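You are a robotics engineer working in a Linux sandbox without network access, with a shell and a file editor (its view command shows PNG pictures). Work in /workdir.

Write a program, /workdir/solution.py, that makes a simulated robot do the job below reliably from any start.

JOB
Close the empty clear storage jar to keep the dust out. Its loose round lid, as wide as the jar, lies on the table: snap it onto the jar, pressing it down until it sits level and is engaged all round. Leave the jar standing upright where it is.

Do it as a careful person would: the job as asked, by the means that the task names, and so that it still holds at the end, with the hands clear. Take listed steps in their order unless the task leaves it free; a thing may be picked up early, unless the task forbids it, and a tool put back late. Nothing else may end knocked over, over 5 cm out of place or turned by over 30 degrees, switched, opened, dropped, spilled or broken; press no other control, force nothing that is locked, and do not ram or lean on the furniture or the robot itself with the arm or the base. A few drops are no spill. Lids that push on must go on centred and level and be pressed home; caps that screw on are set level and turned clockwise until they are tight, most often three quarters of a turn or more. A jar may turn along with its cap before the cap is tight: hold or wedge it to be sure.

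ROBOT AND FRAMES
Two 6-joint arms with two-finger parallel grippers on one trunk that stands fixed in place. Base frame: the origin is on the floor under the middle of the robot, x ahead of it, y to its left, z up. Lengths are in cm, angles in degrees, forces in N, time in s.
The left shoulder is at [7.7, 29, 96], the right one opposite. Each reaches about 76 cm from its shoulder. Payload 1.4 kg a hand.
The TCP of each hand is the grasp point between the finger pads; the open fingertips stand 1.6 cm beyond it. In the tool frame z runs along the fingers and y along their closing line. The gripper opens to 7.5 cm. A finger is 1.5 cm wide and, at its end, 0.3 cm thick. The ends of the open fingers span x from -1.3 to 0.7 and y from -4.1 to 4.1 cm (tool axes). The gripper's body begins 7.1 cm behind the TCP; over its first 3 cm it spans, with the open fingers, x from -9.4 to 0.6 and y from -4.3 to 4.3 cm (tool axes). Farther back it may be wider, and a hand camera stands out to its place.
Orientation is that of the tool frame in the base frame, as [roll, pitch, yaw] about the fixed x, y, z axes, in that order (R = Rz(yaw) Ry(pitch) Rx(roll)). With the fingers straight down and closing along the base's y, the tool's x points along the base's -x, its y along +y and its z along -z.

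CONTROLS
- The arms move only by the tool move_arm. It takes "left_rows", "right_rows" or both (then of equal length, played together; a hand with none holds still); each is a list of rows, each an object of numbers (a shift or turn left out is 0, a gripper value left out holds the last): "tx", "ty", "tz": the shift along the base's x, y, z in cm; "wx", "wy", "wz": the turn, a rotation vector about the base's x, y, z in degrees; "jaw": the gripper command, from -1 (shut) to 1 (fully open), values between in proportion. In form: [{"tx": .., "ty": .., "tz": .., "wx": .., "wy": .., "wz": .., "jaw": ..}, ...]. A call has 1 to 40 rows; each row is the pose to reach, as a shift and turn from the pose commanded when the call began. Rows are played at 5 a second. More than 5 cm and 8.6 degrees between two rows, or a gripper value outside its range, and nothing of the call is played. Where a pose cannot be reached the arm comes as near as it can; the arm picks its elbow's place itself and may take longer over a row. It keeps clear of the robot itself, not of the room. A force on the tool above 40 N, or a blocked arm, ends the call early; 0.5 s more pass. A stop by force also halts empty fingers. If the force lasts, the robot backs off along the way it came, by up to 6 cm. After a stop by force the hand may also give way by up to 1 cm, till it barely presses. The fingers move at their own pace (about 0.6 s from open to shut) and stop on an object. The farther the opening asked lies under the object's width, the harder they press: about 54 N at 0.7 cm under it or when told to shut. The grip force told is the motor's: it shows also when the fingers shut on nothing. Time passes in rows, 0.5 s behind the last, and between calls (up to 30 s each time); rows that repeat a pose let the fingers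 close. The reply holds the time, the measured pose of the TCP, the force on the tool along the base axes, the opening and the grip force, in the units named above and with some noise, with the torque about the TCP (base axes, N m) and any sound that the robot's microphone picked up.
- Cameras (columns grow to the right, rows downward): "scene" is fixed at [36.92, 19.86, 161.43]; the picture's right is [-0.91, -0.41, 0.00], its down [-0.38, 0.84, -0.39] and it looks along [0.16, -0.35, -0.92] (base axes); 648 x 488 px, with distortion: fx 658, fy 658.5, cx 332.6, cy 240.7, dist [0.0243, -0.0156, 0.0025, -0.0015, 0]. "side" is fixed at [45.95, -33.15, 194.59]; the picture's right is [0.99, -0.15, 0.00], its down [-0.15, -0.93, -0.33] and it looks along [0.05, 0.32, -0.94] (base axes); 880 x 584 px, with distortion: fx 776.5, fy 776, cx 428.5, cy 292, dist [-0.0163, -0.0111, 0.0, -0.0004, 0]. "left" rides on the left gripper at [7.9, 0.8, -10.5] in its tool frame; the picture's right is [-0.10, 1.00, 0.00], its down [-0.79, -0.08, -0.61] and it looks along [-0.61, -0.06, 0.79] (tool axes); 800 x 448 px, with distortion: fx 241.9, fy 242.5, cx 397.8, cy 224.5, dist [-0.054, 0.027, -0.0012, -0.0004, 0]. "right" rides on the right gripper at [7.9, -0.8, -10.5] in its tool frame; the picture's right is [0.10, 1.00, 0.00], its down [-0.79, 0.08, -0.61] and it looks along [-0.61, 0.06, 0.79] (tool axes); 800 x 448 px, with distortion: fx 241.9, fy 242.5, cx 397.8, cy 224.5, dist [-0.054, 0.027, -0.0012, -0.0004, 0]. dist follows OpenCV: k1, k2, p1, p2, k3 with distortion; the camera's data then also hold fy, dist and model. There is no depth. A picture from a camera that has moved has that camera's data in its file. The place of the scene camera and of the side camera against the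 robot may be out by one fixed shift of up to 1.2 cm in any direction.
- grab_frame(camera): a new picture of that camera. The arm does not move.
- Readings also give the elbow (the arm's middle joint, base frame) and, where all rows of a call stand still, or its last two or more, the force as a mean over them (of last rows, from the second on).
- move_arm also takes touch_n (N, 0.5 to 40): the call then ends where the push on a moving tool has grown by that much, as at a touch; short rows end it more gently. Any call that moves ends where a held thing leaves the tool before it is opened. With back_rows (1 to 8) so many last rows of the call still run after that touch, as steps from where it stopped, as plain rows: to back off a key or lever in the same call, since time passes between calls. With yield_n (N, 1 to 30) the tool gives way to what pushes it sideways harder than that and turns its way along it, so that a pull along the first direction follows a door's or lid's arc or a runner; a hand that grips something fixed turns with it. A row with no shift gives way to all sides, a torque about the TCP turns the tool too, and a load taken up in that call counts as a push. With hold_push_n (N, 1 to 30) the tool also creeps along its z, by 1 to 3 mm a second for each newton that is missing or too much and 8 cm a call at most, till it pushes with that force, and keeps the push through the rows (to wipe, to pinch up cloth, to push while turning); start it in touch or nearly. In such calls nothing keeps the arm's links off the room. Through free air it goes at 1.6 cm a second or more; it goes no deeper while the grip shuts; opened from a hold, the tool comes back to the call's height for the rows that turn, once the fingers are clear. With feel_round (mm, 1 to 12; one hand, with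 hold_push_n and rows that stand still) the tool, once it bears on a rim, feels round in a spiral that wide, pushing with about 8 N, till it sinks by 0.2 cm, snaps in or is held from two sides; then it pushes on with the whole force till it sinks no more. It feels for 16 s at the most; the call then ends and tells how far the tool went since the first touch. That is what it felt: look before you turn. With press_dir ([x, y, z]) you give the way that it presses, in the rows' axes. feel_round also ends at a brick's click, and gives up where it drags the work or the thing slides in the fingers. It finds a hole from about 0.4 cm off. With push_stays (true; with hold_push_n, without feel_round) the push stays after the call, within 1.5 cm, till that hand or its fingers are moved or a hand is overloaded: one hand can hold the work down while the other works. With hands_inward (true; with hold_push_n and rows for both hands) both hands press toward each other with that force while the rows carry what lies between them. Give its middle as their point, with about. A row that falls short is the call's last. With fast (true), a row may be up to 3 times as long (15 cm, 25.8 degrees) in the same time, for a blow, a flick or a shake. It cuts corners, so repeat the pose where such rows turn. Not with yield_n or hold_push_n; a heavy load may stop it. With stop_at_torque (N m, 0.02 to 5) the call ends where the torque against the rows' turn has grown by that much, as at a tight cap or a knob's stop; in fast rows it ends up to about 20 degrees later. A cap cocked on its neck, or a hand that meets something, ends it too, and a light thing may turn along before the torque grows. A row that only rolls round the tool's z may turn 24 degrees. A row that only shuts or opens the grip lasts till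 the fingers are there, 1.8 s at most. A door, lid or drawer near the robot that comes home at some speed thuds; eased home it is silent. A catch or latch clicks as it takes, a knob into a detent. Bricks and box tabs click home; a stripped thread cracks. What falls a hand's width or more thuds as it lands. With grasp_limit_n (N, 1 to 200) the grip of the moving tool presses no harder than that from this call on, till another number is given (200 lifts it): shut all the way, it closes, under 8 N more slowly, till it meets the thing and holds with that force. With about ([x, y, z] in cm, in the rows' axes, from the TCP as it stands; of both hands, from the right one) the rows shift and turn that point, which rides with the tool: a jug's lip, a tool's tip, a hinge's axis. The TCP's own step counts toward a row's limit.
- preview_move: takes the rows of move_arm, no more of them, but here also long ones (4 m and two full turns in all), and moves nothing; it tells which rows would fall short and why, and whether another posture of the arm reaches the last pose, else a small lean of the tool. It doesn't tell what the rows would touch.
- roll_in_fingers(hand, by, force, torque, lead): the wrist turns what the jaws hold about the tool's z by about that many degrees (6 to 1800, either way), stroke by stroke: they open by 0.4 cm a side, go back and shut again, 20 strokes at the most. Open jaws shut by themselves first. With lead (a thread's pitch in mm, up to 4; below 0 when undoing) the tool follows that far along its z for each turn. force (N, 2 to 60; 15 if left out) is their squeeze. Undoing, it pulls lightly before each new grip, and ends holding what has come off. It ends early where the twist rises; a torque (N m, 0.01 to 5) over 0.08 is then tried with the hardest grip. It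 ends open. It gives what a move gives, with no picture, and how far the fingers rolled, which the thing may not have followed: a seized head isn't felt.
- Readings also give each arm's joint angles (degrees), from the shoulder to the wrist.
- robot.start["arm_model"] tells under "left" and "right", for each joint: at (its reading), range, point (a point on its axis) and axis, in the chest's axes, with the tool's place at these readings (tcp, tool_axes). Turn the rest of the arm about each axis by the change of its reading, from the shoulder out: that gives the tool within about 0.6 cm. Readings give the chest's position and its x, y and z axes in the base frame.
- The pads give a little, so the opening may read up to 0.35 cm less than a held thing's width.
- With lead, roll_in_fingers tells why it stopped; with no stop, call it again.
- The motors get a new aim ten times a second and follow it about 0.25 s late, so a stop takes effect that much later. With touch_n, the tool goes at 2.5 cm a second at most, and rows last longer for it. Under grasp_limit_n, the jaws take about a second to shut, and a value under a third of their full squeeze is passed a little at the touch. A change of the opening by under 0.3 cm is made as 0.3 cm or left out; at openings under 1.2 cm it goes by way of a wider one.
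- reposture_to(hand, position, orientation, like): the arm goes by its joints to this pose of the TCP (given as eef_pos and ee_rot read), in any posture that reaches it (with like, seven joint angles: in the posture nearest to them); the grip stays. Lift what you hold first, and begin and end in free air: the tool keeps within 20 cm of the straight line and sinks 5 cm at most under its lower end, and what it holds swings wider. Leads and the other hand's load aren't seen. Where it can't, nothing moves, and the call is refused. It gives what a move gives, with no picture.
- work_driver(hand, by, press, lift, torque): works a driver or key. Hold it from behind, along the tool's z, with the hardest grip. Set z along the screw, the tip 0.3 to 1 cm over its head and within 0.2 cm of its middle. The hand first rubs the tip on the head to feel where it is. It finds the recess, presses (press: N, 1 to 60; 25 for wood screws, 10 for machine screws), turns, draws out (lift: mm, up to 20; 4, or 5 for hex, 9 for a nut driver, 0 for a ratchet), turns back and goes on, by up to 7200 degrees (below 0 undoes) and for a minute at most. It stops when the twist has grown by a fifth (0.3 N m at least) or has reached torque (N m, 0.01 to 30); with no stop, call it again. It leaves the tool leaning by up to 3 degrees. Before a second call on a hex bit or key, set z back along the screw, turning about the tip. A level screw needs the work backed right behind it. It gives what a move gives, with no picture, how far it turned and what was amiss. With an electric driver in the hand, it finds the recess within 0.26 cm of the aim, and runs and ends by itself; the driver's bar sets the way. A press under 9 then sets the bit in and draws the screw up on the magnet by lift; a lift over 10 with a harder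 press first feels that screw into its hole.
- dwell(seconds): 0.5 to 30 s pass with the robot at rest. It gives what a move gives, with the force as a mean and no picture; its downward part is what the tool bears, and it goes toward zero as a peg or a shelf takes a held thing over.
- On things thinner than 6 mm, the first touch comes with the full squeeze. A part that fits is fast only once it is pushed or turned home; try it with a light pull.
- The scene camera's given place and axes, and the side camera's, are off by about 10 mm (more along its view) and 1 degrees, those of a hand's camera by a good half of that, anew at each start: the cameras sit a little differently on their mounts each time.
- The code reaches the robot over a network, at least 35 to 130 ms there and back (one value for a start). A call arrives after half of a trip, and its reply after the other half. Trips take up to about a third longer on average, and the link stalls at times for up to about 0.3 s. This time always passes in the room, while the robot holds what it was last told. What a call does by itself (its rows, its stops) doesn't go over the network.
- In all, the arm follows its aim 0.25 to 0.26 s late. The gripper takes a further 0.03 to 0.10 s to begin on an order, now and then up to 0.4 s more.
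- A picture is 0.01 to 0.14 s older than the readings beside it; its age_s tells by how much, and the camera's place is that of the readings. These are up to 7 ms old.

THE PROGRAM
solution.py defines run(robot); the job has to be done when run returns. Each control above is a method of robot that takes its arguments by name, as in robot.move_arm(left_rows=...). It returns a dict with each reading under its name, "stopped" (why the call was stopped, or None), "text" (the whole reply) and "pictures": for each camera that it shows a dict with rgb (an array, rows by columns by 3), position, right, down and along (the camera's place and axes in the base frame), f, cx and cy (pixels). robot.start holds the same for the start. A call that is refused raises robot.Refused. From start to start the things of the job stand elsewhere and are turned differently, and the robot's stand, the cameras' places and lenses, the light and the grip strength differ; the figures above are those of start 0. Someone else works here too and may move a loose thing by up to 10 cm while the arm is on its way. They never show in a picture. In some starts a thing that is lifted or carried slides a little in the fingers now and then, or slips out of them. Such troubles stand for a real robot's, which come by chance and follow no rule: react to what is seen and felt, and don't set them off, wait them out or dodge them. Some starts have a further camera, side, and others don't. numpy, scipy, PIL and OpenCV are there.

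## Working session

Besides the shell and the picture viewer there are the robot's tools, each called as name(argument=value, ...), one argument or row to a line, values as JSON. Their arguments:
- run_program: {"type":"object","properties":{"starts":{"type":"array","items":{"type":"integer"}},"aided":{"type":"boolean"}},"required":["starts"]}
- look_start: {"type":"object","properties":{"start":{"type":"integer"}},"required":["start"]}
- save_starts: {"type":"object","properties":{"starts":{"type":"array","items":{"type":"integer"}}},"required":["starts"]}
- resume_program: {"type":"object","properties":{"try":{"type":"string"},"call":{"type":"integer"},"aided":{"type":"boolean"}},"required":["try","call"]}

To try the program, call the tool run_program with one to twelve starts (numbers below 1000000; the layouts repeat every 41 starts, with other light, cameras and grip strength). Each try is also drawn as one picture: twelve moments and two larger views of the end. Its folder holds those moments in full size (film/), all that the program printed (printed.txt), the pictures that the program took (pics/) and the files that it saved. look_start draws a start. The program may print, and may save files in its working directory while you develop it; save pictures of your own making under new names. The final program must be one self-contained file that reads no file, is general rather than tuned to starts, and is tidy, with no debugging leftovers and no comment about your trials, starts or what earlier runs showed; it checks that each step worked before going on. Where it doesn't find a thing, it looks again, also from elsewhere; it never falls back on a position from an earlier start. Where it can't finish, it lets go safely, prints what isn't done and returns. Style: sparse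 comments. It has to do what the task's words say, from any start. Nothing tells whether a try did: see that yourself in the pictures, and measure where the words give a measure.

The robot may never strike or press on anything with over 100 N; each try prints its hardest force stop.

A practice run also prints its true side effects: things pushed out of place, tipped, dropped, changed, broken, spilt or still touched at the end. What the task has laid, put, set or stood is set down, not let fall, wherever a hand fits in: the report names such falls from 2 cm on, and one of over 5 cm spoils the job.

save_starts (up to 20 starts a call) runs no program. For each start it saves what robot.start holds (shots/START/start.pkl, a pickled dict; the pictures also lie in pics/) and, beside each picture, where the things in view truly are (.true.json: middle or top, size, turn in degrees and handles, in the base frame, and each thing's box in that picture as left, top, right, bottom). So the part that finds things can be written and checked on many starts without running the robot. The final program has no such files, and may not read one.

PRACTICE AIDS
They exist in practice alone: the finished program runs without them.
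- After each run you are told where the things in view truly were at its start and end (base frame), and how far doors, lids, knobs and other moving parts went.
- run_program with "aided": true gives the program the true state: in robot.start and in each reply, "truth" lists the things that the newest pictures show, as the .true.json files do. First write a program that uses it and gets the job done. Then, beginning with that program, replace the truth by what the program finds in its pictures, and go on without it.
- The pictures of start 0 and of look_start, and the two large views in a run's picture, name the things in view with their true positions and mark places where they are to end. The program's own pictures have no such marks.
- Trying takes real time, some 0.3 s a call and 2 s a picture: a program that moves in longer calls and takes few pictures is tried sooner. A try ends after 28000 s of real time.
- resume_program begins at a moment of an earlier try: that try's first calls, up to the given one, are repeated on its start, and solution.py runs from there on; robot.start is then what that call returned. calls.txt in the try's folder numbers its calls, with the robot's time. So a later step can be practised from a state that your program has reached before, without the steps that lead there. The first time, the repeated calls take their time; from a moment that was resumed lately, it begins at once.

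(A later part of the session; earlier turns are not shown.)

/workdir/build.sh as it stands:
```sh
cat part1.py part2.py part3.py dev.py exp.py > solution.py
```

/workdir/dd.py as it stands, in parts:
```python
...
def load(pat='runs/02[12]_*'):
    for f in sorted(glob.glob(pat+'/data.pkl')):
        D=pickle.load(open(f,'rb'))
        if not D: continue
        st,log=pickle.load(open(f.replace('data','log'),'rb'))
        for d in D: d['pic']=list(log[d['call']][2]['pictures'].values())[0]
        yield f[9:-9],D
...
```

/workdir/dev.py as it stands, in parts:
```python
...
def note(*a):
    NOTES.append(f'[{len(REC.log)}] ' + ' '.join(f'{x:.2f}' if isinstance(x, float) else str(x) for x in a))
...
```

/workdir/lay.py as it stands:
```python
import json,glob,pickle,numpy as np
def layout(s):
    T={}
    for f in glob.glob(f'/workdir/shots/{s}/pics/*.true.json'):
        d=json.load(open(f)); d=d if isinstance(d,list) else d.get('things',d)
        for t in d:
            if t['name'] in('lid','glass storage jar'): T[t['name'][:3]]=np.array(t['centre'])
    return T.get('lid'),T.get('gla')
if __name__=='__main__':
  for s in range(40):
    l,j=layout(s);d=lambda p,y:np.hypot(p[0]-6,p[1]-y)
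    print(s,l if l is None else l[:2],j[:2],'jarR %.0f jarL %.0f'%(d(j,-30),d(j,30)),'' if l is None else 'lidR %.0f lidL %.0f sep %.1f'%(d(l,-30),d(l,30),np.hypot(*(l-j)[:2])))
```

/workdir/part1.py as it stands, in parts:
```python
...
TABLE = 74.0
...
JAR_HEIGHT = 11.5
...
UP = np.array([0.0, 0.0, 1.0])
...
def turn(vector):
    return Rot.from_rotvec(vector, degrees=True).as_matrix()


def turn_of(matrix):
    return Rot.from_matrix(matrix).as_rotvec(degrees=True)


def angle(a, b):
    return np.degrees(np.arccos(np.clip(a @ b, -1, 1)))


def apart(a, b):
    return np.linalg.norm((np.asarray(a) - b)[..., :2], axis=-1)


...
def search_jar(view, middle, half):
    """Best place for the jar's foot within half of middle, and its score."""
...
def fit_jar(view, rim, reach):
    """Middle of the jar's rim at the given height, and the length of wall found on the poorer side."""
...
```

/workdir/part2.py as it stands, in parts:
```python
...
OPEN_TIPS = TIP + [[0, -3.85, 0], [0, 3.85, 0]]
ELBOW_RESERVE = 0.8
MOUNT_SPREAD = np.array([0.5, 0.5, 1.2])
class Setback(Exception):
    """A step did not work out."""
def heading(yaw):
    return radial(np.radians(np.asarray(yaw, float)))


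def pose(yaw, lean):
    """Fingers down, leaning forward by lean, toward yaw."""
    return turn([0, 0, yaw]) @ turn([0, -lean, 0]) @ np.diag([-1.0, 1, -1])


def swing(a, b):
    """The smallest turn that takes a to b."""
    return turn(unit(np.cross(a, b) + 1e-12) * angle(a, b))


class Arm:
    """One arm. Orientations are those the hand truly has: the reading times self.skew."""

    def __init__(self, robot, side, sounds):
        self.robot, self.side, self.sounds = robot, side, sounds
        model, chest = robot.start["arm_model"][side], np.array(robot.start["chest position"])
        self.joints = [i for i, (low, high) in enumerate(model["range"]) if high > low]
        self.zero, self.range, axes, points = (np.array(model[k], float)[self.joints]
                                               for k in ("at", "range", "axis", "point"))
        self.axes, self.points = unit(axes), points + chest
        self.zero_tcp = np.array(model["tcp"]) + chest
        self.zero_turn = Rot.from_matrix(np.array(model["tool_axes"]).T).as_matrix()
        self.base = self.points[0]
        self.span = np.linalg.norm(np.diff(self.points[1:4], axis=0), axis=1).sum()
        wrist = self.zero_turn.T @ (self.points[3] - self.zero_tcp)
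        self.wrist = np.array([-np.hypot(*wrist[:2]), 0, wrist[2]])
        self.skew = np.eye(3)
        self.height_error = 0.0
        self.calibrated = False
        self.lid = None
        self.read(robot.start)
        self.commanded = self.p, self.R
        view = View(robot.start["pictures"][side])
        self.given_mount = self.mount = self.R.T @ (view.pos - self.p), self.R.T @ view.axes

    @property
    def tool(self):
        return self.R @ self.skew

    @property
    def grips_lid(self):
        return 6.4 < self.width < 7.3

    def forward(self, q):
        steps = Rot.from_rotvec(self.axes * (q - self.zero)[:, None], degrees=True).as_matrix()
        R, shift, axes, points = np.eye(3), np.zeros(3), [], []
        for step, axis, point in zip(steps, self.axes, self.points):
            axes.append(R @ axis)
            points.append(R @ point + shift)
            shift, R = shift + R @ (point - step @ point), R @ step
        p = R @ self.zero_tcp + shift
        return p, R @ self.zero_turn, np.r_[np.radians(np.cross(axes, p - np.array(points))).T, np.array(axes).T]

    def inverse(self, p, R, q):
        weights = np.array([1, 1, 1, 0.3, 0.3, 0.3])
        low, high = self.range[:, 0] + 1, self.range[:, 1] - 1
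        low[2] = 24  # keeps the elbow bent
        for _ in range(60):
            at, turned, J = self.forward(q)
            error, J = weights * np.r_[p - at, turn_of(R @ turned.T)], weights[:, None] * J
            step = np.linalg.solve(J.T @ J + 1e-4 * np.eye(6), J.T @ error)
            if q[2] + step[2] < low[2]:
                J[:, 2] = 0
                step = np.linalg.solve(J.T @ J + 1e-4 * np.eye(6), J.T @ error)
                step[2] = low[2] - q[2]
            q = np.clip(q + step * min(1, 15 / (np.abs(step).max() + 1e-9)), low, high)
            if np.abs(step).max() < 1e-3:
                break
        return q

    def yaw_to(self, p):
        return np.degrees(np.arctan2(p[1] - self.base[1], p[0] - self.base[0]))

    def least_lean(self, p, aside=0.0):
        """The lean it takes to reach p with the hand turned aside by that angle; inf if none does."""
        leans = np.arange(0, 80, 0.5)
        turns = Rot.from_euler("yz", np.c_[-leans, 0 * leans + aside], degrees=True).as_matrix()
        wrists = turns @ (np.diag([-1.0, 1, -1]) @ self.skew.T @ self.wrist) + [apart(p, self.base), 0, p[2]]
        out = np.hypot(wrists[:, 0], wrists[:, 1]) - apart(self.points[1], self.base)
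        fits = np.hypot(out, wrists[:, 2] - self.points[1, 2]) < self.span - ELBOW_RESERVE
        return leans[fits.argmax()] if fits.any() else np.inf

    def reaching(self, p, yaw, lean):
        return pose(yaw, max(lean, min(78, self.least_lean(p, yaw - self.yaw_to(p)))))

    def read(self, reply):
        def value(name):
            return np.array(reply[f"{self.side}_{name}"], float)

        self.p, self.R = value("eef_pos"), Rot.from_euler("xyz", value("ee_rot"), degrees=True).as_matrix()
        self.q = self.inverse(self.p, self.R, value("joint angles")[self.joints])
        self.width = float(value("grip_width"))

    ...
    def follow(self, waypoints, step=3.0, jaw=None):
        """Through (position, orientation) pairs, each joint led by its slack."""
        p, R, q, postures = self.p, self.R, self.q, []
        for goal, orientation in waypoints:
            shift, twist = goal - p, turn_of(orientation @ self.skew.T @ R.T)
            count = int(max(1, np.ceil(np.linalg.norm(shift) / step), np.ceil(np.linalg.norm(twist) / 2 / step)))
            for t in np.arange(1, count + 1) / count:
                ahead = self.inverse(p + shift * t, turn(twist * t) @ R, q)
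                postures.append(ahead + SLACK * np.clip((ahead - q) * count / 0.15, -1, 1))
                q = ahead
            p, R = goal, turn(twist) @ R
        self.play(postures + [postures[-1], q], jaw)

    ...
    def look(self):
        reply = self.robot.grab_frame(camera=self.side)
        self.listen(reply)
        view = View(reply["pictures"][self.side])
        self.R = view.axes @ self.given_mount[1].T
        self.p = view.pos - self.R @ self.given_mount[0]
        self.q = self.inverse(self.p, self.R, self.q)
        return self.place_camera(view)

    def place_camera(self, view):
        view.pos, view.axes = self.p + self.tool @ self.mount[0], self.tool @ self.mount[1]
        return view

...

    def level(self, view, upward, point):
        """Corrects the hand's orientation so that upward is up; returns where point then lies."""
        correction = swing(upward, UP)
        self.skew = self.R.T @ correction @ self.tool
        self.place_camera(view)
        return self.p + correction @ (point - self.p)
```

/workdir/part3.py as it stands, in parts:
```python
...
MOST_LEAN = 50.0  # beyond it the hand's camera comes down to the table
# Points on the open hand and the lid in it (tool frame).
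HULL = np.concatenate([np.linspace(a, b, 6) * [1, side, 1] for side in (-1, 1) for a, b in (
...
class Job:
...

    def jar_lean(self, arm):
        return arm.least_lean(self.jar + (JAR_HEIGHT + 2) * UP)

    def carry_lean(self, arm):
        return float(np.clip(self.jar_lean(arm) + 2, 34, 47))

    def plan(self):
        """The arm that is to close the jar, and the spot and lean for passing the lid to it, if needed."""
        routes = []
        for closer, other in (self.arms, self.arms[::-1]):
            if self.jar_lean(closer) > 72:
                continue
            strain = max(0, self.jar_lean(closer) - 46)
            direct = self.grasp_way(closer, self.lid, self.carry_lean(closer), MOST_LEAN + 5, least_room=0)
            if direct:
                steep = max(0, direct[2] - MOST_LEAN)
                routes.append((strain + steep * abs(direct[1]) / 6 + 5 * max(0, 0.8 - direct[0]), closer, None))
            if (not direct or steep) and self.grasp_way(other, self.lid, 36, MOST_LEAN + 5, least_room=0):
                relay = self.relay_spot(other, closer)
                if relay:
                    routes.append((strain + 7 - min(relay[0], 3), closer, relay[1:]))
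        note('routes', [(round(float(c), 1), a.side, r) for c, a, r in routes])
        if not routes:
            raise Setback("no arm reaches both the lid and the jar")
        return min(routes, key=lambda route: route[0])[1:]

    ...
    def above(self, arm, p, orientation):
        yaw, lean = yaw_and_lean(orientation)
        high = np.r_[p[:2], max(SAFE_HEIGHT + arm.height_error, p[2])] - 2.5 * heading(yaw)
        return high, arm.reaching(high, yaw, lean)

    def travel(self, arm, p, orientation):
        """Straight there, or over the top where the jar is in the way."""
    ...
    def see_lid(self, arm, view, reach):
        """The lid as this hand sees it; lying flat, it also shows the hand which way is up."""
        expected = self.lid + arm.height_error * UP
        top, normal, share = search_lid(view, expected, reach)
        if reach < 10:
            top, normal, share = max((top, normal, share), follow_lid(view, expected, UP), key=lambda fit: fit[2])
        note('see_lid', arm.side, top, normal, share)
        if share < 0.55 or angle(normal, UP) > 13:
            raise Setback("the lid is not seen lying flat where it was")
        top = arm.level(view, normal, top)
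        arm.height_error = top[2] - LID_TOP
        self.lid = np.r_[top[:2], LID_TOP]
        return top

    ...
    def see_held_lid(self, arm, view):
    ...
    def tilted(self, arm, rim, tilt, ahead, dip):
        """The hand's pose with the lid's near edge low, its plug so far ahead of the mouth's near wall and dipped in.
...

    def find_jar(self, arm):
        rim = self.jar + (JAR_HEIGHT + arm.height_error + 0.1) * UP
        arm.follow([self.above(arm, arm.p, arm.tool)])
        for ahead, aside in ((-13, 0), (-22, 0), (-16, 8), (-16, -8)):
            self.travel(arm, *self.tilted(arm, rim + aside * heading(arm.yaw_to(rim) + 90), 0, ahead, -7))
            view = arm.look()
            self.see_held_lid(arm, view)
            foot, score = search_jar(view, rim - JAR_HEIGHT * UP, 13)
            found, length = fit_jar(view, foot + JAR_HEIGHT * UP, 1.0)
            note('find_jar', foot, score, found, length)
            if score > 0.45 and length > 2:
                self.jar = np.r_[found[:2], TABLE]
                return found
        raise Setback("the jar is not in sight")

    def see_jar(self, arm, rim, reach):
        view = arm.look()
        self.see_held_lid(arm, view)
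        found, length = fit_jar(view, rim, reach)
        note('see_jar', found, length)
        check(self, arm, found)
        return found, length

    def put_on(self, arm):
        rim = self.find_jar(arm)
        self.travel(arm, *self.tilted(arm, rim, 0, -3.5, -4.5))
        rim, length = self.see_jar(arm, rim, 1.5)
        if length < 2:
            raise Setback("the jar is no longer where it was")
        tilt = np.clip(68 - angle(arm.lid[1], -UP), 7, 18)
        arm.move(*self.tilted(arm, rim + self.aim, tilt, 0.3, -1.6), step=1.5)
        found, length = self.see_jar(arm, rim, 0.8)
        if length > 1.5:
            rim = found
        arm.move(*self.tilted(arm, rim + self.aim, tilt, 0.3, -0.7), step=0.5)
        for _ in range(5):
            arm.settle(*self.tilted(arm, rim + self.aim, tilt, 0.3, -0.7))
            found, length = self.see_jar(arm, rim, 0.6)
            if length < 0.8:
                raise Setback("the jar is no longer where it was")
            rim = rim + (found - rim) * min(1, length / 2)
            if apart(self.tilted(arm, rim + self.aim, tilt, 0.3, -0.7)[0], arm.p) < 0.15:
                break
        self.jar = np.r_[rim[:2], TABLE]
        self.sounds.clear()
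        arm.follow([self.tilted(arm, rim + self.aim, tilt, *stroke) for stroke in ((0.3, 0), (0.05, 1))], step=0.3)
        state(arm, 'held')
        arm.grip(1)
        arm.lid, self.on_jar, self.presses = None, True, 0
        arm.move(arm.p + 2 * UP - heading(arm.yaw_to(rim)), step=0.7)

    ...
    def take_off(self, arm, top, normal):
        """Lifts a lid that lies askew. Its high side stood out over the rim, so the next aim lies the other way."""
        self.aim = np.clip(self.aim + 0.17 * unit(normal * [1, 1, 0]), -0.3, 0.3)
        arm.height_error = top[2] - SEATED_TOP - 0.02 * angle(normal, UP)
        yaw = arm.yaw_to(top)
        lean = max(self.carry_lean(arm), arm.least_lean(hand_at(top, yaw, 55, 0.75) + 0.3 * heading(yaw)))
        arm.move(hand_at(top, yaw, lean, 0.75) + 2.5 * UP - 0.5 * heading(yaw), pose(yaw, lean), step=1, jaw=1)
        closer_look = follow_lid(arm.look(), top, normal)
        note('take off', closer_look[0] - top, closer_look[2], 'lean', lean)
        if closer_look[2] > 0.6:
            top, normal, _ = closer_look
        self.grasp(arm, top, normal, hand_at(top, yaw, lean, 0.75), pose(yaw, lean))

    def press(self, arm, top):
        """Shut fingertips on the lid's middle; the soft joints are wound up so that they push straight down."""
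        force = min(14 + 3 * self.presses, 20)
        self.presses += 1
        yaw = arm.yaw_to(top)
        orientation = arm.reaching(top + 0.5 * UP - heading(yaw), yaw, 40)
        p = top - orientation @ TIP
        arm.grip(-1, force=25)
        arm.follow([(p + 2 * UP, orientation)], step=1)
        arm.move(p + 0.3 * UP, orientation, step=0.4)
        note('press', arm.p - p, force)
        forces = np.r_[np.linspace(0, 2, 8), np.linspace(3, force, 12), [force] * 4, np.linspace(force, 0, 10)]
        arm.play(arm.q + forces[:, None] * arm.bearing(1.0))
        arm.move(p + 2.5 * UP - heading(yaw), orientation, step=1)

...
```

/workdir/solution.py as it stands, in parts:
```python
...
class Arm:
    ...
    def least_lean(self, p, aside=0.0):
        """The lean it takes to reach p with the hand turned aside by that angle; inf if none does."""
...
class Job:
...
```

```bash
cd /workdir && cat > e7.py <<'EOF'
import pickle,sys,numpy as np
np.set_printoptions(precision=2,suppress=True,linewidth=200)
st,log=pickle.load(open(f'runs/{sys.argv[1]}/log.pkl','rb'));a,b=map(int,sys.argv[2:4])
for i,(n,kw,r) in enumerate(log):
    if not a<=i+1<=b: continue
    if n=='move_arm':
        s='left' if 'left_rows' in kw else 'right';rows=kw[s+'_rows']
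        print(i+1,s,len(rows),'tz',np.array([x['tz'] for x in rows])[:9],'p',np.array(r[s+'_eef_pos']),'F',np.array(r[s+'_ft_force']),'q',np.round(r[s+'_joint angles']).astype(int),r.get('heard') or '',(r['stopped'] or '')[:30])
    else: print(i+1,n,r.get('heard') or '',[(t['name'][:3],t['centre']) for t in r.get('truth',[]) if 'lid' in t['name'] or 'jar' in t['name']])
EOF
python e7.py 023_start7 66 82; cut -c1-150 runs/023_start30/notes.txt | tail -14; grep -i "force" runs/023_start7/printed.txt | cut -c1-300
```

```text
66 right 4 tz [0.79 0.79 0.79 0.79] p [56.75 12.33 90.2 ] F [-3.9 -3.4 -1. ] q [40 54  0 60  9 92  0]  
67 right 6 tz [1.33 1.83 2.33 2.82 2.82 2.04] p [56.08 11.74 92.09] F [ 0.8 -1.   1. ] q [40 51  0 62 10 92  0]  
68 right 7 tz [-0.93 -0.8  -0.68 -0.56 -0.43 -0.43  0.46] p [53.86 10.   92.66] F [-4.  -3.3 -1.4] q [40 57  0 41 39 89  1]  
69 grab_frame  [('gla', [57.9, 11.4, 79.7]), ('lid', [57.9, 11.4, 85.8])]
70 right 6 tz [-0.04 -0.04 -0.04 -0.04 -0.04 -0.04] p [53.66  9.92 92.  ] F [-8.4 -7.1 -2.6] q [40 56  0 42 38 89  1]  
71 right 7 tz [-1.46 -1.64 -1.71 -1.78 -1.93 -1.93 -0.92] p [58.56 13.52 96.26] F [3.6 2.9 4.6] q [39 67  0 21 35 89  1]  
72 right 18 tz [ 2.99  2.61  2.22  1.84  1.46  0.89  0.5   0.12 -0.27] p [57.84 12.94 91.4 ] F [-0.3 -0.5 -1.3] q [39 68  0 26 35 89  1] snap stopped in row 4 (right hand):
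73 right 2 tz [-0. -0.] p [57.8  12.93 90.86] F [10.1  8.5  0.1] q [39 69  0 26 35 89  1]  
74 right 5 tz [0.99 1.54 2.09 2.09 1.16] p [56.04 11.5  92.14] F [12.8 10.9  1.9] q [39 57  0 45 28 89  1]  
75 right 4 tz [-0.42 -0.42 -0.42 -0.42] p [56.3  11.72 93.26] F [7.5 4.7 1.2] q [39 57  0 45 27 89  1]  
76 left 2 tz [-0. -0.] p [30.08 30.16 99.97] F [0.2 0.1 0.1] q [  0  -6   0 105  71  90   0]  
77 left 4 tz [0.01 0.01 0.01 0.01] p [30.08 30.16 99.97] F [-0.3 -0.4  0. ] q [  0  -6   0 105  71  90   0]  
78 left 4 tz [0. 0. 0. 0.] p [30.08 30.17 99.97] F [-0.6 -0.2 -0.4] q [  0  -6   0 105  71  90   0]  
79 right 5 tz [-0.01 -0.2  -0.39 -0.39  0.52] p [54.79 10.29 93.61] F [10.6  8.7  1.8] q [39 59  0 35 41 89  1]  
80 grab_frame  [('gla', [58.2, 11.7, 79.7]), ('lid', [58.3, 11.7, 85.8])]
81 right 15 tz [1.46 1.96 2.36 2.87 3.39 3.9  4.42 4.94 5.46] p [ 30.13 -30.07 101.39] F [-3.3  0.8 -2.2] q [ -1 -13   0 108  68  89   0]  
[28]    check err [-0.09 -0.02  0.43] tilt 17.20 17 lean 63.73
[32] held [-0.01 -0.01  0.34] [-0.72 -0.   -0.69] 0.74
[32] see_jar [53.56 14.22 86.54] 4.70
[32]    check err [-0.05 -0.03  0.51] tilt 17.70 17 lean 64.04
[36] held [-0.04 -0.    0.38] [-0.72 -0.01 -0.69] 0.76
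[36] see_jar [53.54 14.21 86.54] 4.90
[36]    check err [ 0.04 -0.01  0.46] tilt 17.38 17 lean 63.75
[38]    T held lid-rim [ 0.1  -0.1   1.25] tilt 18 jar [54.0, 13.6, 79.7] 0
[42] inspect [0.52 0.39 0.29] [-4.63 -2.58] 0.96
[42]    T  lid-rim [0.1  0.   0.65] tilt 6 jar [54.0, 13.6, 79.7] 0
[44] HEARD snap
[45] press [ 0.12 -0.02  0.45] 14
[49] inspect [-0.02 -0.09  0.03] [0.32 0.04] 1.00
[49]    T  lid-rim [0.   0.   0.35] tilt 0 jar [54.0, 13.6, 79.7] 0
Setback: the right arm was stopped: stopped in row 4 (right hand): the force on the tool passed its limit at 40 N (the readings are from after the stop); the commanded pose is now the measured one.
[72] STOPPED stopped in row 4 (right hand): the force on the tool passed its limit at 40 N (the readings are from after the stop); the commanded pose 
```

```bash
cd /workdir && python - <<'EOF'
import pickle,numpy as np
np.set_printoptions(precision=2,suppress=True,linewidth=200)
st,log=pickle.load(open('runs/023_start7/log.pkl','rb'))
for i in (69,70,71):
    n,kw,r=log[i]
    print(i+1,[[round(v,2) for v in x.values()] for x in kw['right_rows']][:8])
    print('\n'.join(l for l in r['text'].split('\n') if not l.startswith('left') and 'truth' not in l and 'chest' not in l)[:900])
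EOF
sed -n 85,100p runs/023_start7/calls.txt | cut -c1-160
```

```text
70 [[-0.07, -0.1, -0.04, -0.14, 0.08, -0.08, -1], [-0.07, -0.1, -0.04, -0.14, 0.08, -0.08, -1], [-0.07, -0.1, -0.04, -0.14, 0.08, -0.08, -1], [-0.07, -0.1, -0.04, -0.14, 0.08, -0.08, -1], [-0.07, -0.1, -0.04, -0.14, 0.08, -0.08, -1], [-0.07, -0.1, -0.04, -0.14, 0.08, -0.08, -1]]
clock: 91.9
right_eef_pos: [53.66, 9.92, 92.0]
right_ee_rot: [178.4, 42.6, -141.2]
right_ft_force: [-8.4, -7.1, -2.6]
right_mean force: [0.96, 0.78, -0.44]
right_torque: [0.1, -0.06, 0.02]
right_grip_width: 0.53
right_finger_force: 0.0
right_joint angles: [39.6, 56.5, 0.0, 42.5, 38.3, 89.0, 0.6]
right_elbow: [24.51, -14.71, 110.6]
right joints allow a turn about the tool's z of: [120.0, -120.0]
71 [[0.72, 0.43, -1.46, 0.22, 0.04, -0.0], [1.37, 0.85, -1.64, 0.75, -0.52, -0.09], [2.15, 1.38, -1.71, 1.6, -1.48, -0.18], [2.92, 1.9, -1.78, 2.47, -2.45, -0.27], [3.69, 2.41, -1.93, 3.87, -4.06, -0.45], [3.69, 2.41, -1.93, 3.87, -4.06, -0.45], [3.58, 2.53, -0.92, 4.07, -4.81, -0.26]]
clock: 94.0
right_eef_pos: [58.56, 13.52, 96.26]
right_ee_rot: [177.6, 56.6, -142.1]
right_ft_force: [3.6, 2.9, 4.6]
right_torque: [-0.12, 0.15, 0.01]
right_grip_width: 0.0
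right_finger_force: 2.9
right_joint angles: [39.3, 66.9, 0.0, 21.3, 35.2, 88.7, 0.7]
right_elbow: [26.3, -13.41, 106.4]
right joints allow a turn about the tool's z of: [120.0, -120.0]
72 [[1.03, 0.77, 2.99, 3.41, -4.28, -0.0], [0.97, 0.71, 2.61, 3.08, -3.89, -0.01], [0.91, 0.65, 2.22, 2.75, -3.49, -0.02], [0.85, 0.59, 1.84, 2.42, -3.1, -0.02], [0.79, 0.53, 1.46, 2.09, -2.71, -0.03], [0.68, 0.44, 0.89, 1.62, -2.14, -0.04], [0.62, 0.37, 0.5, 1.32, -1.77, -0.05], [0.55, 0.31, 0.12, 1.01, -1.41, -0.06]]
clock: 95.3
right_eef_pos: [57.84, 12.94, 91.4]
right_ee_rot: [177.9, 51.0, -141.7]
right_ft_force: [-0.3, -0.5, -1.3]
right_torque: [0.0, 0.01, -0.02]
right_grip_width: 0.0
right_finger_force: 0.1
right_joint angles: [39.3, 68.3, 0.0, 26.0, 34.7, 88.7, 0.6]
right_elbow: [26.5, -13.19, 105.8]
right joints allow a turn about the tool's z of: [120.0, -120.0]
heard: snap
stops so far: 1, the hardest at 40 N
stopped in row 4 (right hand): the force on the tool passed its limit at 40 N (the readings are from after the stop); the commanded pose is now the measured one
```

```bash
cd /workdir && cat > e8.py <<'EOF'
import pickle,sys,glob,types,numpy as np,solution as S
A=[]
for f in sorted(sum((glob.glob(f'runs/{p}/log.pkl') for p in sys.argv[1:]),[])):
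    st,log=pickle.load(open(f,'rb'));arms={s:S.Arm(types.SimpleNamespace(start=st),s,[]) for s in ('left','right')}
    for i,(n,kw,r) in enumerate(log):
        if n!='move_arm': continue
        s='left' if 'left_rows' in kw else 'right';a=arms[s];x=kw[s+'_rows'][-1];q0=a.q
        p=a.commanded[0]+[x['tx'],x['ty'],x['tz']];R=S.turn([x['wx'],x['wy'],x['wz']])@a.commanded[1]
        qs=[a.inverse(a.commanded[0]+[y['tx'],y['ty'],y['tz']],S.turn([y['wx'],y['wy'],y['wz']])@a.commanded[1],a.q) for y in kw[s+'_rows'][-2:]]
        a.read(r);a.commanded=(a.p,a.R) if r['stopped'] else (p,R)
        d=np.linalg.norm(a.p-p);A.append((qs[-1][2],d))
        if d>1.8 or 'short' in r['text']: print(f[5:-8],i+1,'dev',a.p-p,'q0',q0[1:4].round(),'cmd',qs[-1][1:4].round(1),'got',np.array(r[s+'_joint angles'])[[1,3,4]],len(kw[s+'_rows']),[l[:80] for l in r['text'].split('\n') if 'short' in l or 'reach' in l])
A=np.array(A)
for lo,hi in ((0,25),(25,28),(28,32),(32,40),(40,60),(60,180)):
    m=(A[:,0]>lo)&(A[:,0]<=hi);print(lo,hi,m.sum(),np.percentile(A[m,1],[50,90,100]) if m.any() else '')
EOF
python e8.py '02[0-3]_*' 2>&1 | tail -40
```

```text
023_start30 44 dev [0.74 0.63 2.79] q0 [49. 57. 31.] cmd [67.2 24.8 42.6] got [66.  23.2 41.1] 7 []
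023_start7 71 dev [1.09 1.02 4.56] q0 [56. 43. 38.] cmd [68.5 24.  37.9] got [66.9 21.3 35.2] 7 []
0 25 19 [0.4  1.58 4.8 ]
25 28 10 [0.23 0.63 1.43]
28 32 6 [0.3  0.53 0.68]
32 40 156 [0.32 0.79 1.18]
40 60 342 [0.22 0.5  1.28]
60 180 694 [0.22 0.45 1.4 ]
```

```bash
cd /workdir && python - <<'EOF'
import pickle,types,numpy as np,solution as S
st,_=pickle.load(open('runs/023_start7/log.pkl','rb'));a=S.Arm(types.SimpleNamespace(start=st),'right',[])
print(a.range,a.span)
for e in (0,10,15,20,24,28,30,32,35,40):
    q=np.array([0,60,e,30,90,0.]);p,R,_=a.forward(q);w=p+R@a.wrist
    sh=a.base+[S.apart(a.points[1],a.base),0,0];sh[2]=a.points[1][2]
    print(e,round(a.span-np.linalg.norm(w-sh),2))
EOF
cat t12.py; python e8.py '01[0-9]_*' 2>&1 | tail -12
```

```text
[[-148.  173.]
 [ -88.  118.]
 [   2.  175.]
 [ -88.   88.]
 [   2.  178.]
 [-118.  118.]] 51.62765141885395
0 0.36
10 0.02
15 -0.01
20 0.07
24 0.2
28 0.39
30 0.51
32 0.64
35 0.87
40 1.34
import pickle,time,types,sys,numpy as np
import solution as S
from lay import layout
from multiprocessing import Pool
np.set_printoptions(precision=1,suppress=True,linewidth=200)
def one(s):
    out=[];S.note=lambda *a: out.append(a);t=time.time()
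    r=types.SimpleNamespace(start=pickle.load(open(f'shots/{s}/start.pkl','rb')))
    J=S.Job(r);ok=J.survey([S.View(r.start['pictures'][n]) for n in J.fixed])
    if not ok: return f'{s} NOT FOUND {out}'
    lids=' '.join('%.2f z%.0f'%(a[2],a[1][2]) for a in out if a[0]=='   lid')
    try: a,rel=J.plan()
    except S.Setback as e: return f'{s} FAIL'
    l,j=layout(s)
    return f"{s} {lids} e{0 if l is None else S.apart(l,J.lid):.1f},{S.apart(j,J.jar):.1f} {[(c,sd[0],r and r[0][:2].round().tolist()) for c,sd,r in out[-1][1]]} {time.time()-t:.0f}s"
with Pool(2) as P: print('\n'.join(P.map(one,range(40))))
Traceback (most recent call last):
  File "/workdir/e8.py", line 4, in <module>
    st,log=pickle.load(open(f,'rb'));arms={s:S.Arm(types.SimpleNamespace(start=st),s,[]) for s in ('left','right')}
    ^^^^^^
ValueError: too many values to unpack (expected 2)
```

```bash
cd /workdir && python - <<'EOF'
s=open('part2.py').read()
def rep(a,b,n=1):
    global s
    assert s.count(a)==n,(a,s.count(a));s=s.replace(a,b)
rep('''"""One arm. Orientations are those the hand truly has: the reading times self.skew."""''',
 '''"""One arm. self.at and self.R are its readings; self.p and self.tool, where the hand truly is, follow by self.skew."""''')
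rep('ELBOW_RESERVE = 0.8','ELBOW_RESERVE = 0.9')
rep('self.commanded = self.p, self.R','self.commanded = self.at, self.R',2)
rep('self.R.T @ (view.pos - self.p), self.R.T @ view.axes','self.R.T @ (view.pos - self.at), self.R.T @ view.axes')
rep('''    @property
    def tool(self):''','''    @property
    def offset(self):
        """The skew's pitch arises in the wrist, and so shifts the TCP."""
        return self.wrist - turn(turn_of(self.skew) * [0, 1, 0]) @ self.wrist

    @property
    def p(self):
        return self.at + self.R @ self.offset

    @property
    def tool(self):''')
rep('def inverse(self, p, R, q):','def inverse(self, p, R, q, least_elbow=15):')
rep('        low[2] = 24  # keeps the elbow bent\n','        low[2] = least_elbow\n')
rep('''        wrists = turns @ (np.diag([-1.0, 1, -1]) @ self.skew.T @ self.wrist) + [apart(p, self.base), 0, p[2]]''',
'''        wrists = turns @ pose(0, 0) @ self.skew.T @ (self.wrist - self.offset) + [apart(p, self.base), 0, p[2]]''')
rep('''        self.p, self.R = value("eef_pos")''','''        self.at, self.R = value("eef_pos")''')
rep('self.q = self.inverse(self.p, self.R, value','self.q = self.inverse(self.at, self.R, value')
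rep('''        p, R, q, postures = self.p, self.R, self.q, []
        for goal, orientation in waypoints:
            shift, twist = goal - p, turn_of(orientation @ self.skew.T @ R.T)
''','''        p, R, q, postures = self.at, self.R, self.q, []
        for place, orientation in waypoints:
            goal = place - orientation @ self.skew.T @ self.offset
            shift, twist = goal - p, turn_of(orientation @ self.skew.T @ R.T)
''')
rep('turn(twist * t) @ R, q)','turn(twist * t) @ R, q, least_elbow=31)')
rep('''        self.p = view.pos - self.R @ self.given_mount[0]
        self.q = self.inverse(self.p, self.R, self.q)''','''        self.at = view.pos - self.R @ self.given_mount[0]
        self.q = self.inverse(self.at, self.R, self.q)''')
a=s.index('    def level(')
s=s[:a]+'''    def correct(self, correction, point):
        """Takes the hand as turned by correction; returns where a point that it saw then lies."""
        seen = self.tool.T @ (point - self.p)
        self.skew = self.R.T @ correction @ self.tool
        return self.p + self.tool @ seen
'''
open('part2.py','w').write(s)

s=open('part3.py').read()
rep('''        top = arm.level(view, normal, top)
''','''        top = arm.correct(swing(normal, UP), top)
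        arm.place_camera(view)
''')
rep('self.jar_lean(arm) + 2, 34, 47','self.jar_lean(arm) - 10, 36, 47')
rep('''        lean = max(self.carry_lean(arm), arm.least''','''        lean = max(40, arm.least''')
a=s.index('    def find_jar(');b=s.index('    def see_jar(')
s=s[:a]+'''    def find_jar(self, arm, tilt):
        rim = self.jar + (JAR_HEIGHT + arm.height_error) * UP
        arm.follow([self.above(arm, arm.p, arm.tool)])
        for ahead, aside in ((-13, 0), (-22, 0), (-16, 8), (-16, -8)):
            self.travel(arm, *self.tilted(arm, rim + aside * heading(arm.yaw_to(rim) + 90), tilt, ahead, -7))
            view = arm.look()
            self.see_held_lid(arm, view)
            foot, score = search_jar(view, rim - JAR_HEIGHT * UP, 13)
            found, length = fit_jar(view, foot + JAR_HEIGHT * UP, 1.0)
            note('find_jar', foot, score, found, length)
            if score > 0.45 and length > 2:
                self.jar = np.r_[found[:2], TABLE]
                return found
        raise Setback("the jar is not in sight")

'''+s[b:]
rep('''        rim = self.find_jar(arm)
        self.travel(arm, *self.tilted(arm, rim, 0, -3.5, -4.5))
        rim, length = self.see_jar(arm, rim, 1.5)
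        if length < 2:
            raise Setback("the jar is no longer where it was")
        tilt = np.clip(68 - angle(arm.lid[1], -UP), 7, 18)
''','''        lean = angle(arm.lid[1], -UP)
        far_rim, far_place = self.find_jar(arm, max(0, 47 - lean)), arm.p
        self.travel(arm, *self.tilted(arm, far_rim, max(0, 47 - lean), -3.5, -4.5))
        rim, length = self.see_jar(arm, far_rim, 1.5)
        if length < 2:
            raise Setback("the jar is no longer where it was")
        # If the jar seems to drift aside as the hand nears it, the hand heads elsewhere than thought.
        way = (arm.p - far_place) * [1, 1, 0]
        veer = np.degrees(np.cross(way, rim - far_rim)[2] / (way @ way))
        note('veer', veer)
        if abs(veer) < 9:
            rim = np.r_[arm.correct(turn(veer * UP), rim)[:2], rim[2]]
        tilt = np.clip(68 - lean, 7, 18)
''')
rep('''for stroke in ((0.3, 0), (0.05, 1))], step=0.3)''','''for stroke in STROKE], step=0.3)''')
rep('''# Points on the open hand''','''STROKE = (0.28, 0), (0.12, 0.7), (-0.1, 1.05)  # (ahead, dip): into the mouth, then back against its near wall
# Points on the open hand''')
rep('''        orientation = arm.reaching(top + 0.5 * UP - heading(yaw), yaw, 40)
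''','''        orientation = arm.reaching(top + 3.5 * UP - 0.7 * heading(yaw), yaw, 40)
''')
open('part3.py','w').write(s)
EOF
cat > exp.py <<'EOF'
RESUME = ()
SHOW = ('HEARD', 'STOP', 'Traceback', 'inspect', 'veer', 'check', 'SETBACK', 'press')
main = close
EOF
sh build.sh && python t12.py | cut -c1-150
```

```text
0 0.88 z72 0.79 z74 e0.0,1.5 [(14.0, 'r', None), (4.0, 'l', [60.0, -6.0])] 2s
1 0.79 z74 0.71 z75 e0.7,0.7 [(4.0, 'l', [59.0, -6.0])] 2s
2 0.83 z72 0.76 z73 e0.9,1.1 [(9.0, 'r', None), (0.0, 'l', None)] 1s
3 0.74 z74 0.79 z73 e0.7,0.9 [(11.5, 'r', None), (0.0, 'l', None)] 1s
4 0.82 z73 0.66 z75 e0.2,0.4 [(5.0, 'r', None), (4.0, 'l', [55.0, -12.0])] 2s
5 0.78 z73 0.73 z74 e0.7,0.7 [(19.0, 'r', None), (0.0, 'l', None)] 2s
6 0.78 z74 1.00 z70 e0.6,1.0 [(14.5, 'r', None), (4.0, 'l', [60.0, -6.0])] 2s
7 0.76 z75 0.74 z75 e0.6,0.2 [(1.5, 'r', None), (4.0, 'l', [57.0, -10.0])] 3s
8 0.59 z72 0.72 z76 e0.7,0.5 [(13.5, 'r', None), (4.0, 'l', [59.0, -6.0])] 3s
9 0.99 z75 0.70 z73 e0.4,0.7 [(4.0, 'l', [58.0, -8.0])] 2s
10 0.99 z70 e0.6,0.0 [(7.0, 'r', None), (0.0, 'l', None)] 1s
11 1.00 z74 e2.3,2.0 [(17.4, 'l', None), (12.5, 'l', [60.0, -8.0])] 2s
12 1.00 z72 0.71 z74 e0.0,0.3 [(11.0, 'l', [59.0, -8.0])] 2s
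13 1.00 z70 1.00 z76 e1.0,1.5 [(4.0, 'l', [65.0, 0.0])] 2s
14 0.88 z75 0.79 z68 e0.7,0.5 [(5.5, 'l', [60.0, -6.0])] 3s
15 1.00 z69 0.96 z71 e1.2,1.3 [(0.0, 'r', None)] 2s
16 1.00 z75 0.72 z72 e1.2,1.0 [(6.5, 'l', None)] 1s
17 1.00 z75 0.76 z76 e1.1,1.2 [(8.0, 'r', None)] 2s
18 1.00 z73 0.70 z73 e0.1,0.4 [(0.0, 'l', None)] 1s
19 1.00 z73 0.70 z73 e1.3,1.0 [(15.5, 'l', None), (4.0, 'l', [61.0, -4.0])] 2s
20 0.75 z74 0.68 z74 e1.3,1.7 [(25.0, 'r', None), (4.0, 'l', [63.0, -2.0])] 2s
21 0.37 z63 0.77 z76 e3.0,0.7 [(16.5, 'r', None), (4.0, 'l', [54.0, -14.0])] 2s
22 0.80 z73 0.78 z73 e1.3,1.2 [(0.5, 'r', None), (4.0, 'l', [47.0, -18.0])] 1s
23 0.87 z72 0.71 z73 e0.9,1.1 [(18.5, 'l', [59.0, -10.0])] 3s
24 0.76 z75 0.77 z76 e1.0,1.2 [(1.0, 'r', None), (17.0, 'l', [56.0, -14.0])] 3s
25 1.00 z72 0.68 z73 e0.0,1.2 [(7.0, 'l', [60.0, -6.0])] 2s
26 0.76 z75 0.83 z72 e0.0,0.9 [(19.5, 'r', None)] 2s
27 1.00 z75 0.65 z74 e1.0,0.8 [(4.0, 'l', [55.0, -10.0])] 2s
28 0.82 z73 0.71 z74 e0.0,0.9 [(4.0, 'l', [61.0, -6.0])] 3s
29 0.89 z71 0.65 z74 e0.6,0.8 [(18.0, 'r', None), (4.0, 'l', [60.0, -6.0])] 2s
30 0.90 z72 0.45 z76 e0.5,0.6 [(0.0, 'r', None), (0.0, 'l', None)] 2s
31 0.89 z73 0.76 z74 e0.0,0.6 [(19.5, 'r', None)] 1s
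32 1.00 z74 0.82 z75 e0.8,0.7 [(0.0, 'l', None)] 1s
33 FAIL
34 1.00 z72 0.70 z73 e0.9,0.7 [(4.0, 'l', [60.0, -6.0])] 3s
35 0.83 z70 0.77 z72 e0.0,0.8 [(20.5, 'r', None), (4.0, 'l', [60.0, -6.0])] 2s
36 0.99 z73 0.70 z75 e1.6,1.3 [(16.7, 'l', None), (10.0, 'l', [60.0, -6.0])] 2s
37 0.85 z70 0.93 z74 e0.0,0.2 [(21.5, 'r', None), (4.0, 'l', [60.0, -6.0])] 2s
38 1.00 z70 0.74 z72 e0.0,0.6 [(23.0, 'l', [63.0, -6.0])] 2s
39 0.83 z72 1.00 z76 e0.7,0.5 [(14.0, 'r', None), (10.5, 'l', [60.0, -8.0])] 2s
```

```bash
cd /workdir && cat > e9.py <<'EOF'
import pickle,types,sys,numpy as np
import solution as S
from lay import layout
S.note=lambda *a:None
for s in range(40):
    r=types.SimpleNamespace(start=pickle.load(open(f'shots/{s}/start.pkl','rb')));J=S.Job(r);l,J.jar=layout(s);J.jar=np.r_[J.jar[:2],74]
    L=[J.jar_lean(a) for a in J.arms]
    if min(L)>50:
        a=J.arms[int(np.argmin(L))];print(s,J.jar[:2],None if l is None else l[:2],L,round(S.apart(J.jar,a.base),1),a.base, [a.least_lean(J.jar+13.5*S.UP+k*S.heading(a.yaw_to(J.jar))) for k in (1,2)])
print([(ln,round(float(max(d for d in np.arange(60,80,.1) if a.least_lean(a.base*[1,1,0]+[d,0,87.5])<=ln)),1)) for ln in (40,50,60,65,70,75,79.5)])
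EOF
python e9.py; grep -n "survey\|jar from\|find_jar\|see_jar\|lean" runs/023_start33/notes.txt | cut -c1-130
```

```text
11 [75.6 17.6] [ 64. -10.] [inf, np.float64(60.0)] 70.7 [ 6.  30.  91.9] [np.float64(63.0), np.float64(66.5)]
12 [73.8 20.4] None [inf, np.float64(53.5)] 68.5 [ 6.01 30.   91.93] [np.float64(56.0), np.float64(59.0)]
16 [72. 10.] [59. -5.] [inf, np.float64(55.0)] 69.0 [ 6.   30.   91.89] [np.float64(58.0), np.float64(61.0)]
17 [69.1 -5.3] [ 69. -15.] [np.float64(51.5), np.float64(65.0)] 67.7 [  6.01 -29.99  91.92] [np.float64(54.0), np.float64(57.0)]
23 [73.1  3.9] [ 64. -15.] [np.float64(77.5), np.float64(64.0)] 72.0 [ 6.01 30.01 91.91] [np.float64(67.5), np.float64(71.5)]
25 [73.1 20.4] None [inf, np.float64(51.5)] 67.8 [ 6.   30.01 91.92] [np.float64(54.5), np.float64(57.0)]
31 [73.1 -3.5] None [np.float64(64.5), np.float64(76.5)] 72.2 [  5.98 -30.01  91.92] [np.float64(68.5), np.float64(72.5)]
33 [75.1  6.1] [ 64. -10.] [inf, np.float64(68.0)] 73.1 [ 6.   30.   91.89] [np.float64(72.5), np.float64(77.0)]
36 [73.  22.1] [64. -5.] [inf, np.float64(51.0)] 67.5 [ 6.   30.   91.93] [np.float64(53.5), np.float64(56.5)]
38 [76.6 12.4] None [inf, np.float64(67.0)] 72.8 [ 5.99 29.99 91.92] [np.float64(70.5), np.float64(75.5)]
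39 [68.6  3.6] [ 64. -10.] [np.float64(61.0), np.float64(52.0)] 67.9 [ 6.   29.99 91.9 ] [np.float64(55.0), np.float64(57.5)]
[(40, 63.1), (50, 67.2), (60, 70.8), (65, 72.3), (70, 73.6), (75, 74.7), (79.5, 75.5)]
5:[2] survey [65.09 -9.8  75.78] [76.25  6.3  74.  ]
9:[5] jar from lid [76.55  6.7  72.45] 0.45 [76.25  6.3  74.  ]
13:[12] at grasp [0.03 0.04 0.14] lean 36.00 skew [ 0.09 -0.51 -0.04]
21:[24] jar from lid [75.85  5.3  74.  ] 0.56 [76.25  6.3  74.  ]
25:[32] at grasp [ 0.06  0.06 -0.17] lean 47.00 skew [-1.5   4.41  0.04]
29:[38] find_jar [74.85  6.   75.66] 0.55 [75.78  5.65 87.16] 4.80
31:[40] see_jar [75.48  5.34 87.16] 5.10
32:[40]    check err [-0.17 -0.01  0.05] tilt 8.46 8 lean 54.87
34:[42] see_jar [75.14  5.12 87.16] 1.40
35:[42]    check err [0.04 0.11 0.31] tilt 18.58 18 lean 64.52
37:[47] see_jar [75.34  5.2  87.16] 2.40
38:[47]    check err [-0.05  0.03  0.33] tilt 17.56 17 lean 63.72
40:[51] see_jar [75.33  5.23 87.16] 1.70
41:[51]    check err [0.04 0.02 0.22] tilt 18.32 18 lean 64.30
```

```bash
cd /workdir && python - <<'EOF'
s=open('part2.py').read()
def rep(a,b,n=1):
    global s
    assert s.count(a)==n,(a,s.count(a));s=s.replace(a,b)
rep('ELBOW_RESERVE = 0.9','ELBOW_RESERVE = 0.8')
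open('part2.py','w').write(s)
s=open('part3.py').read()
rep('''    def jar_lean(self, arm):
        return arm.least_lean(self.jar + (JAR_HEIGHT + 2) * UP)
''','''    def jar_lean(self, arm, nearer=0.0):
        return min(85, arm.least_lean(self.jar + (JAR_HEIGHT + 2) * UP - nearer * heading(arm.yaw_to(self.jar))))
''')
rep('if self.jar_lean(closer) > 72:','if self.jar_lean(closer, nearer=2) > 74:')
open('part3.py','w').write(s)
EOF
cat > exp.py <<'EOF'
RESUME = ()
SHOW = ('HEARD', 'STOP', 'Traceback', 'inspect', 'veer', 'check', 'SETBACK', 'press')
main = close
EOF
sh build.sh && python t12.py | cut -c1-150 | grep -E "^(33|38|23|31|26|11) "
```

```text
11 1.00 z74 e2.3,2.0 [(13.9, 'l', None), (12.0, 'l', [60.0, -8.0])] 1s
23 0.87 z72 0.71 z73 e0.9,1.1 [(28.0, 'r', None), (18.0, 'l', [59.0, -10.0])] 2s
26 0.76 z75 0.83 z72 e0.0,0.9 [(19.0, 'r', None)] 2s
31 0.89 z73 0.76 z74 e0.0,0.6 [(19.5, 'r', None), (35.2, 'l', [65.0, 2.0])] 1s
33 0.88 z73 0.78 z72 e1.1,1.2 [(30.0, 'l', [61.0, -8.0])] 2s
38 1.00 z70 0.74 z72 e0.0,0.6 [(22.5, 'l', [63.0, -6.0])] 2s
```

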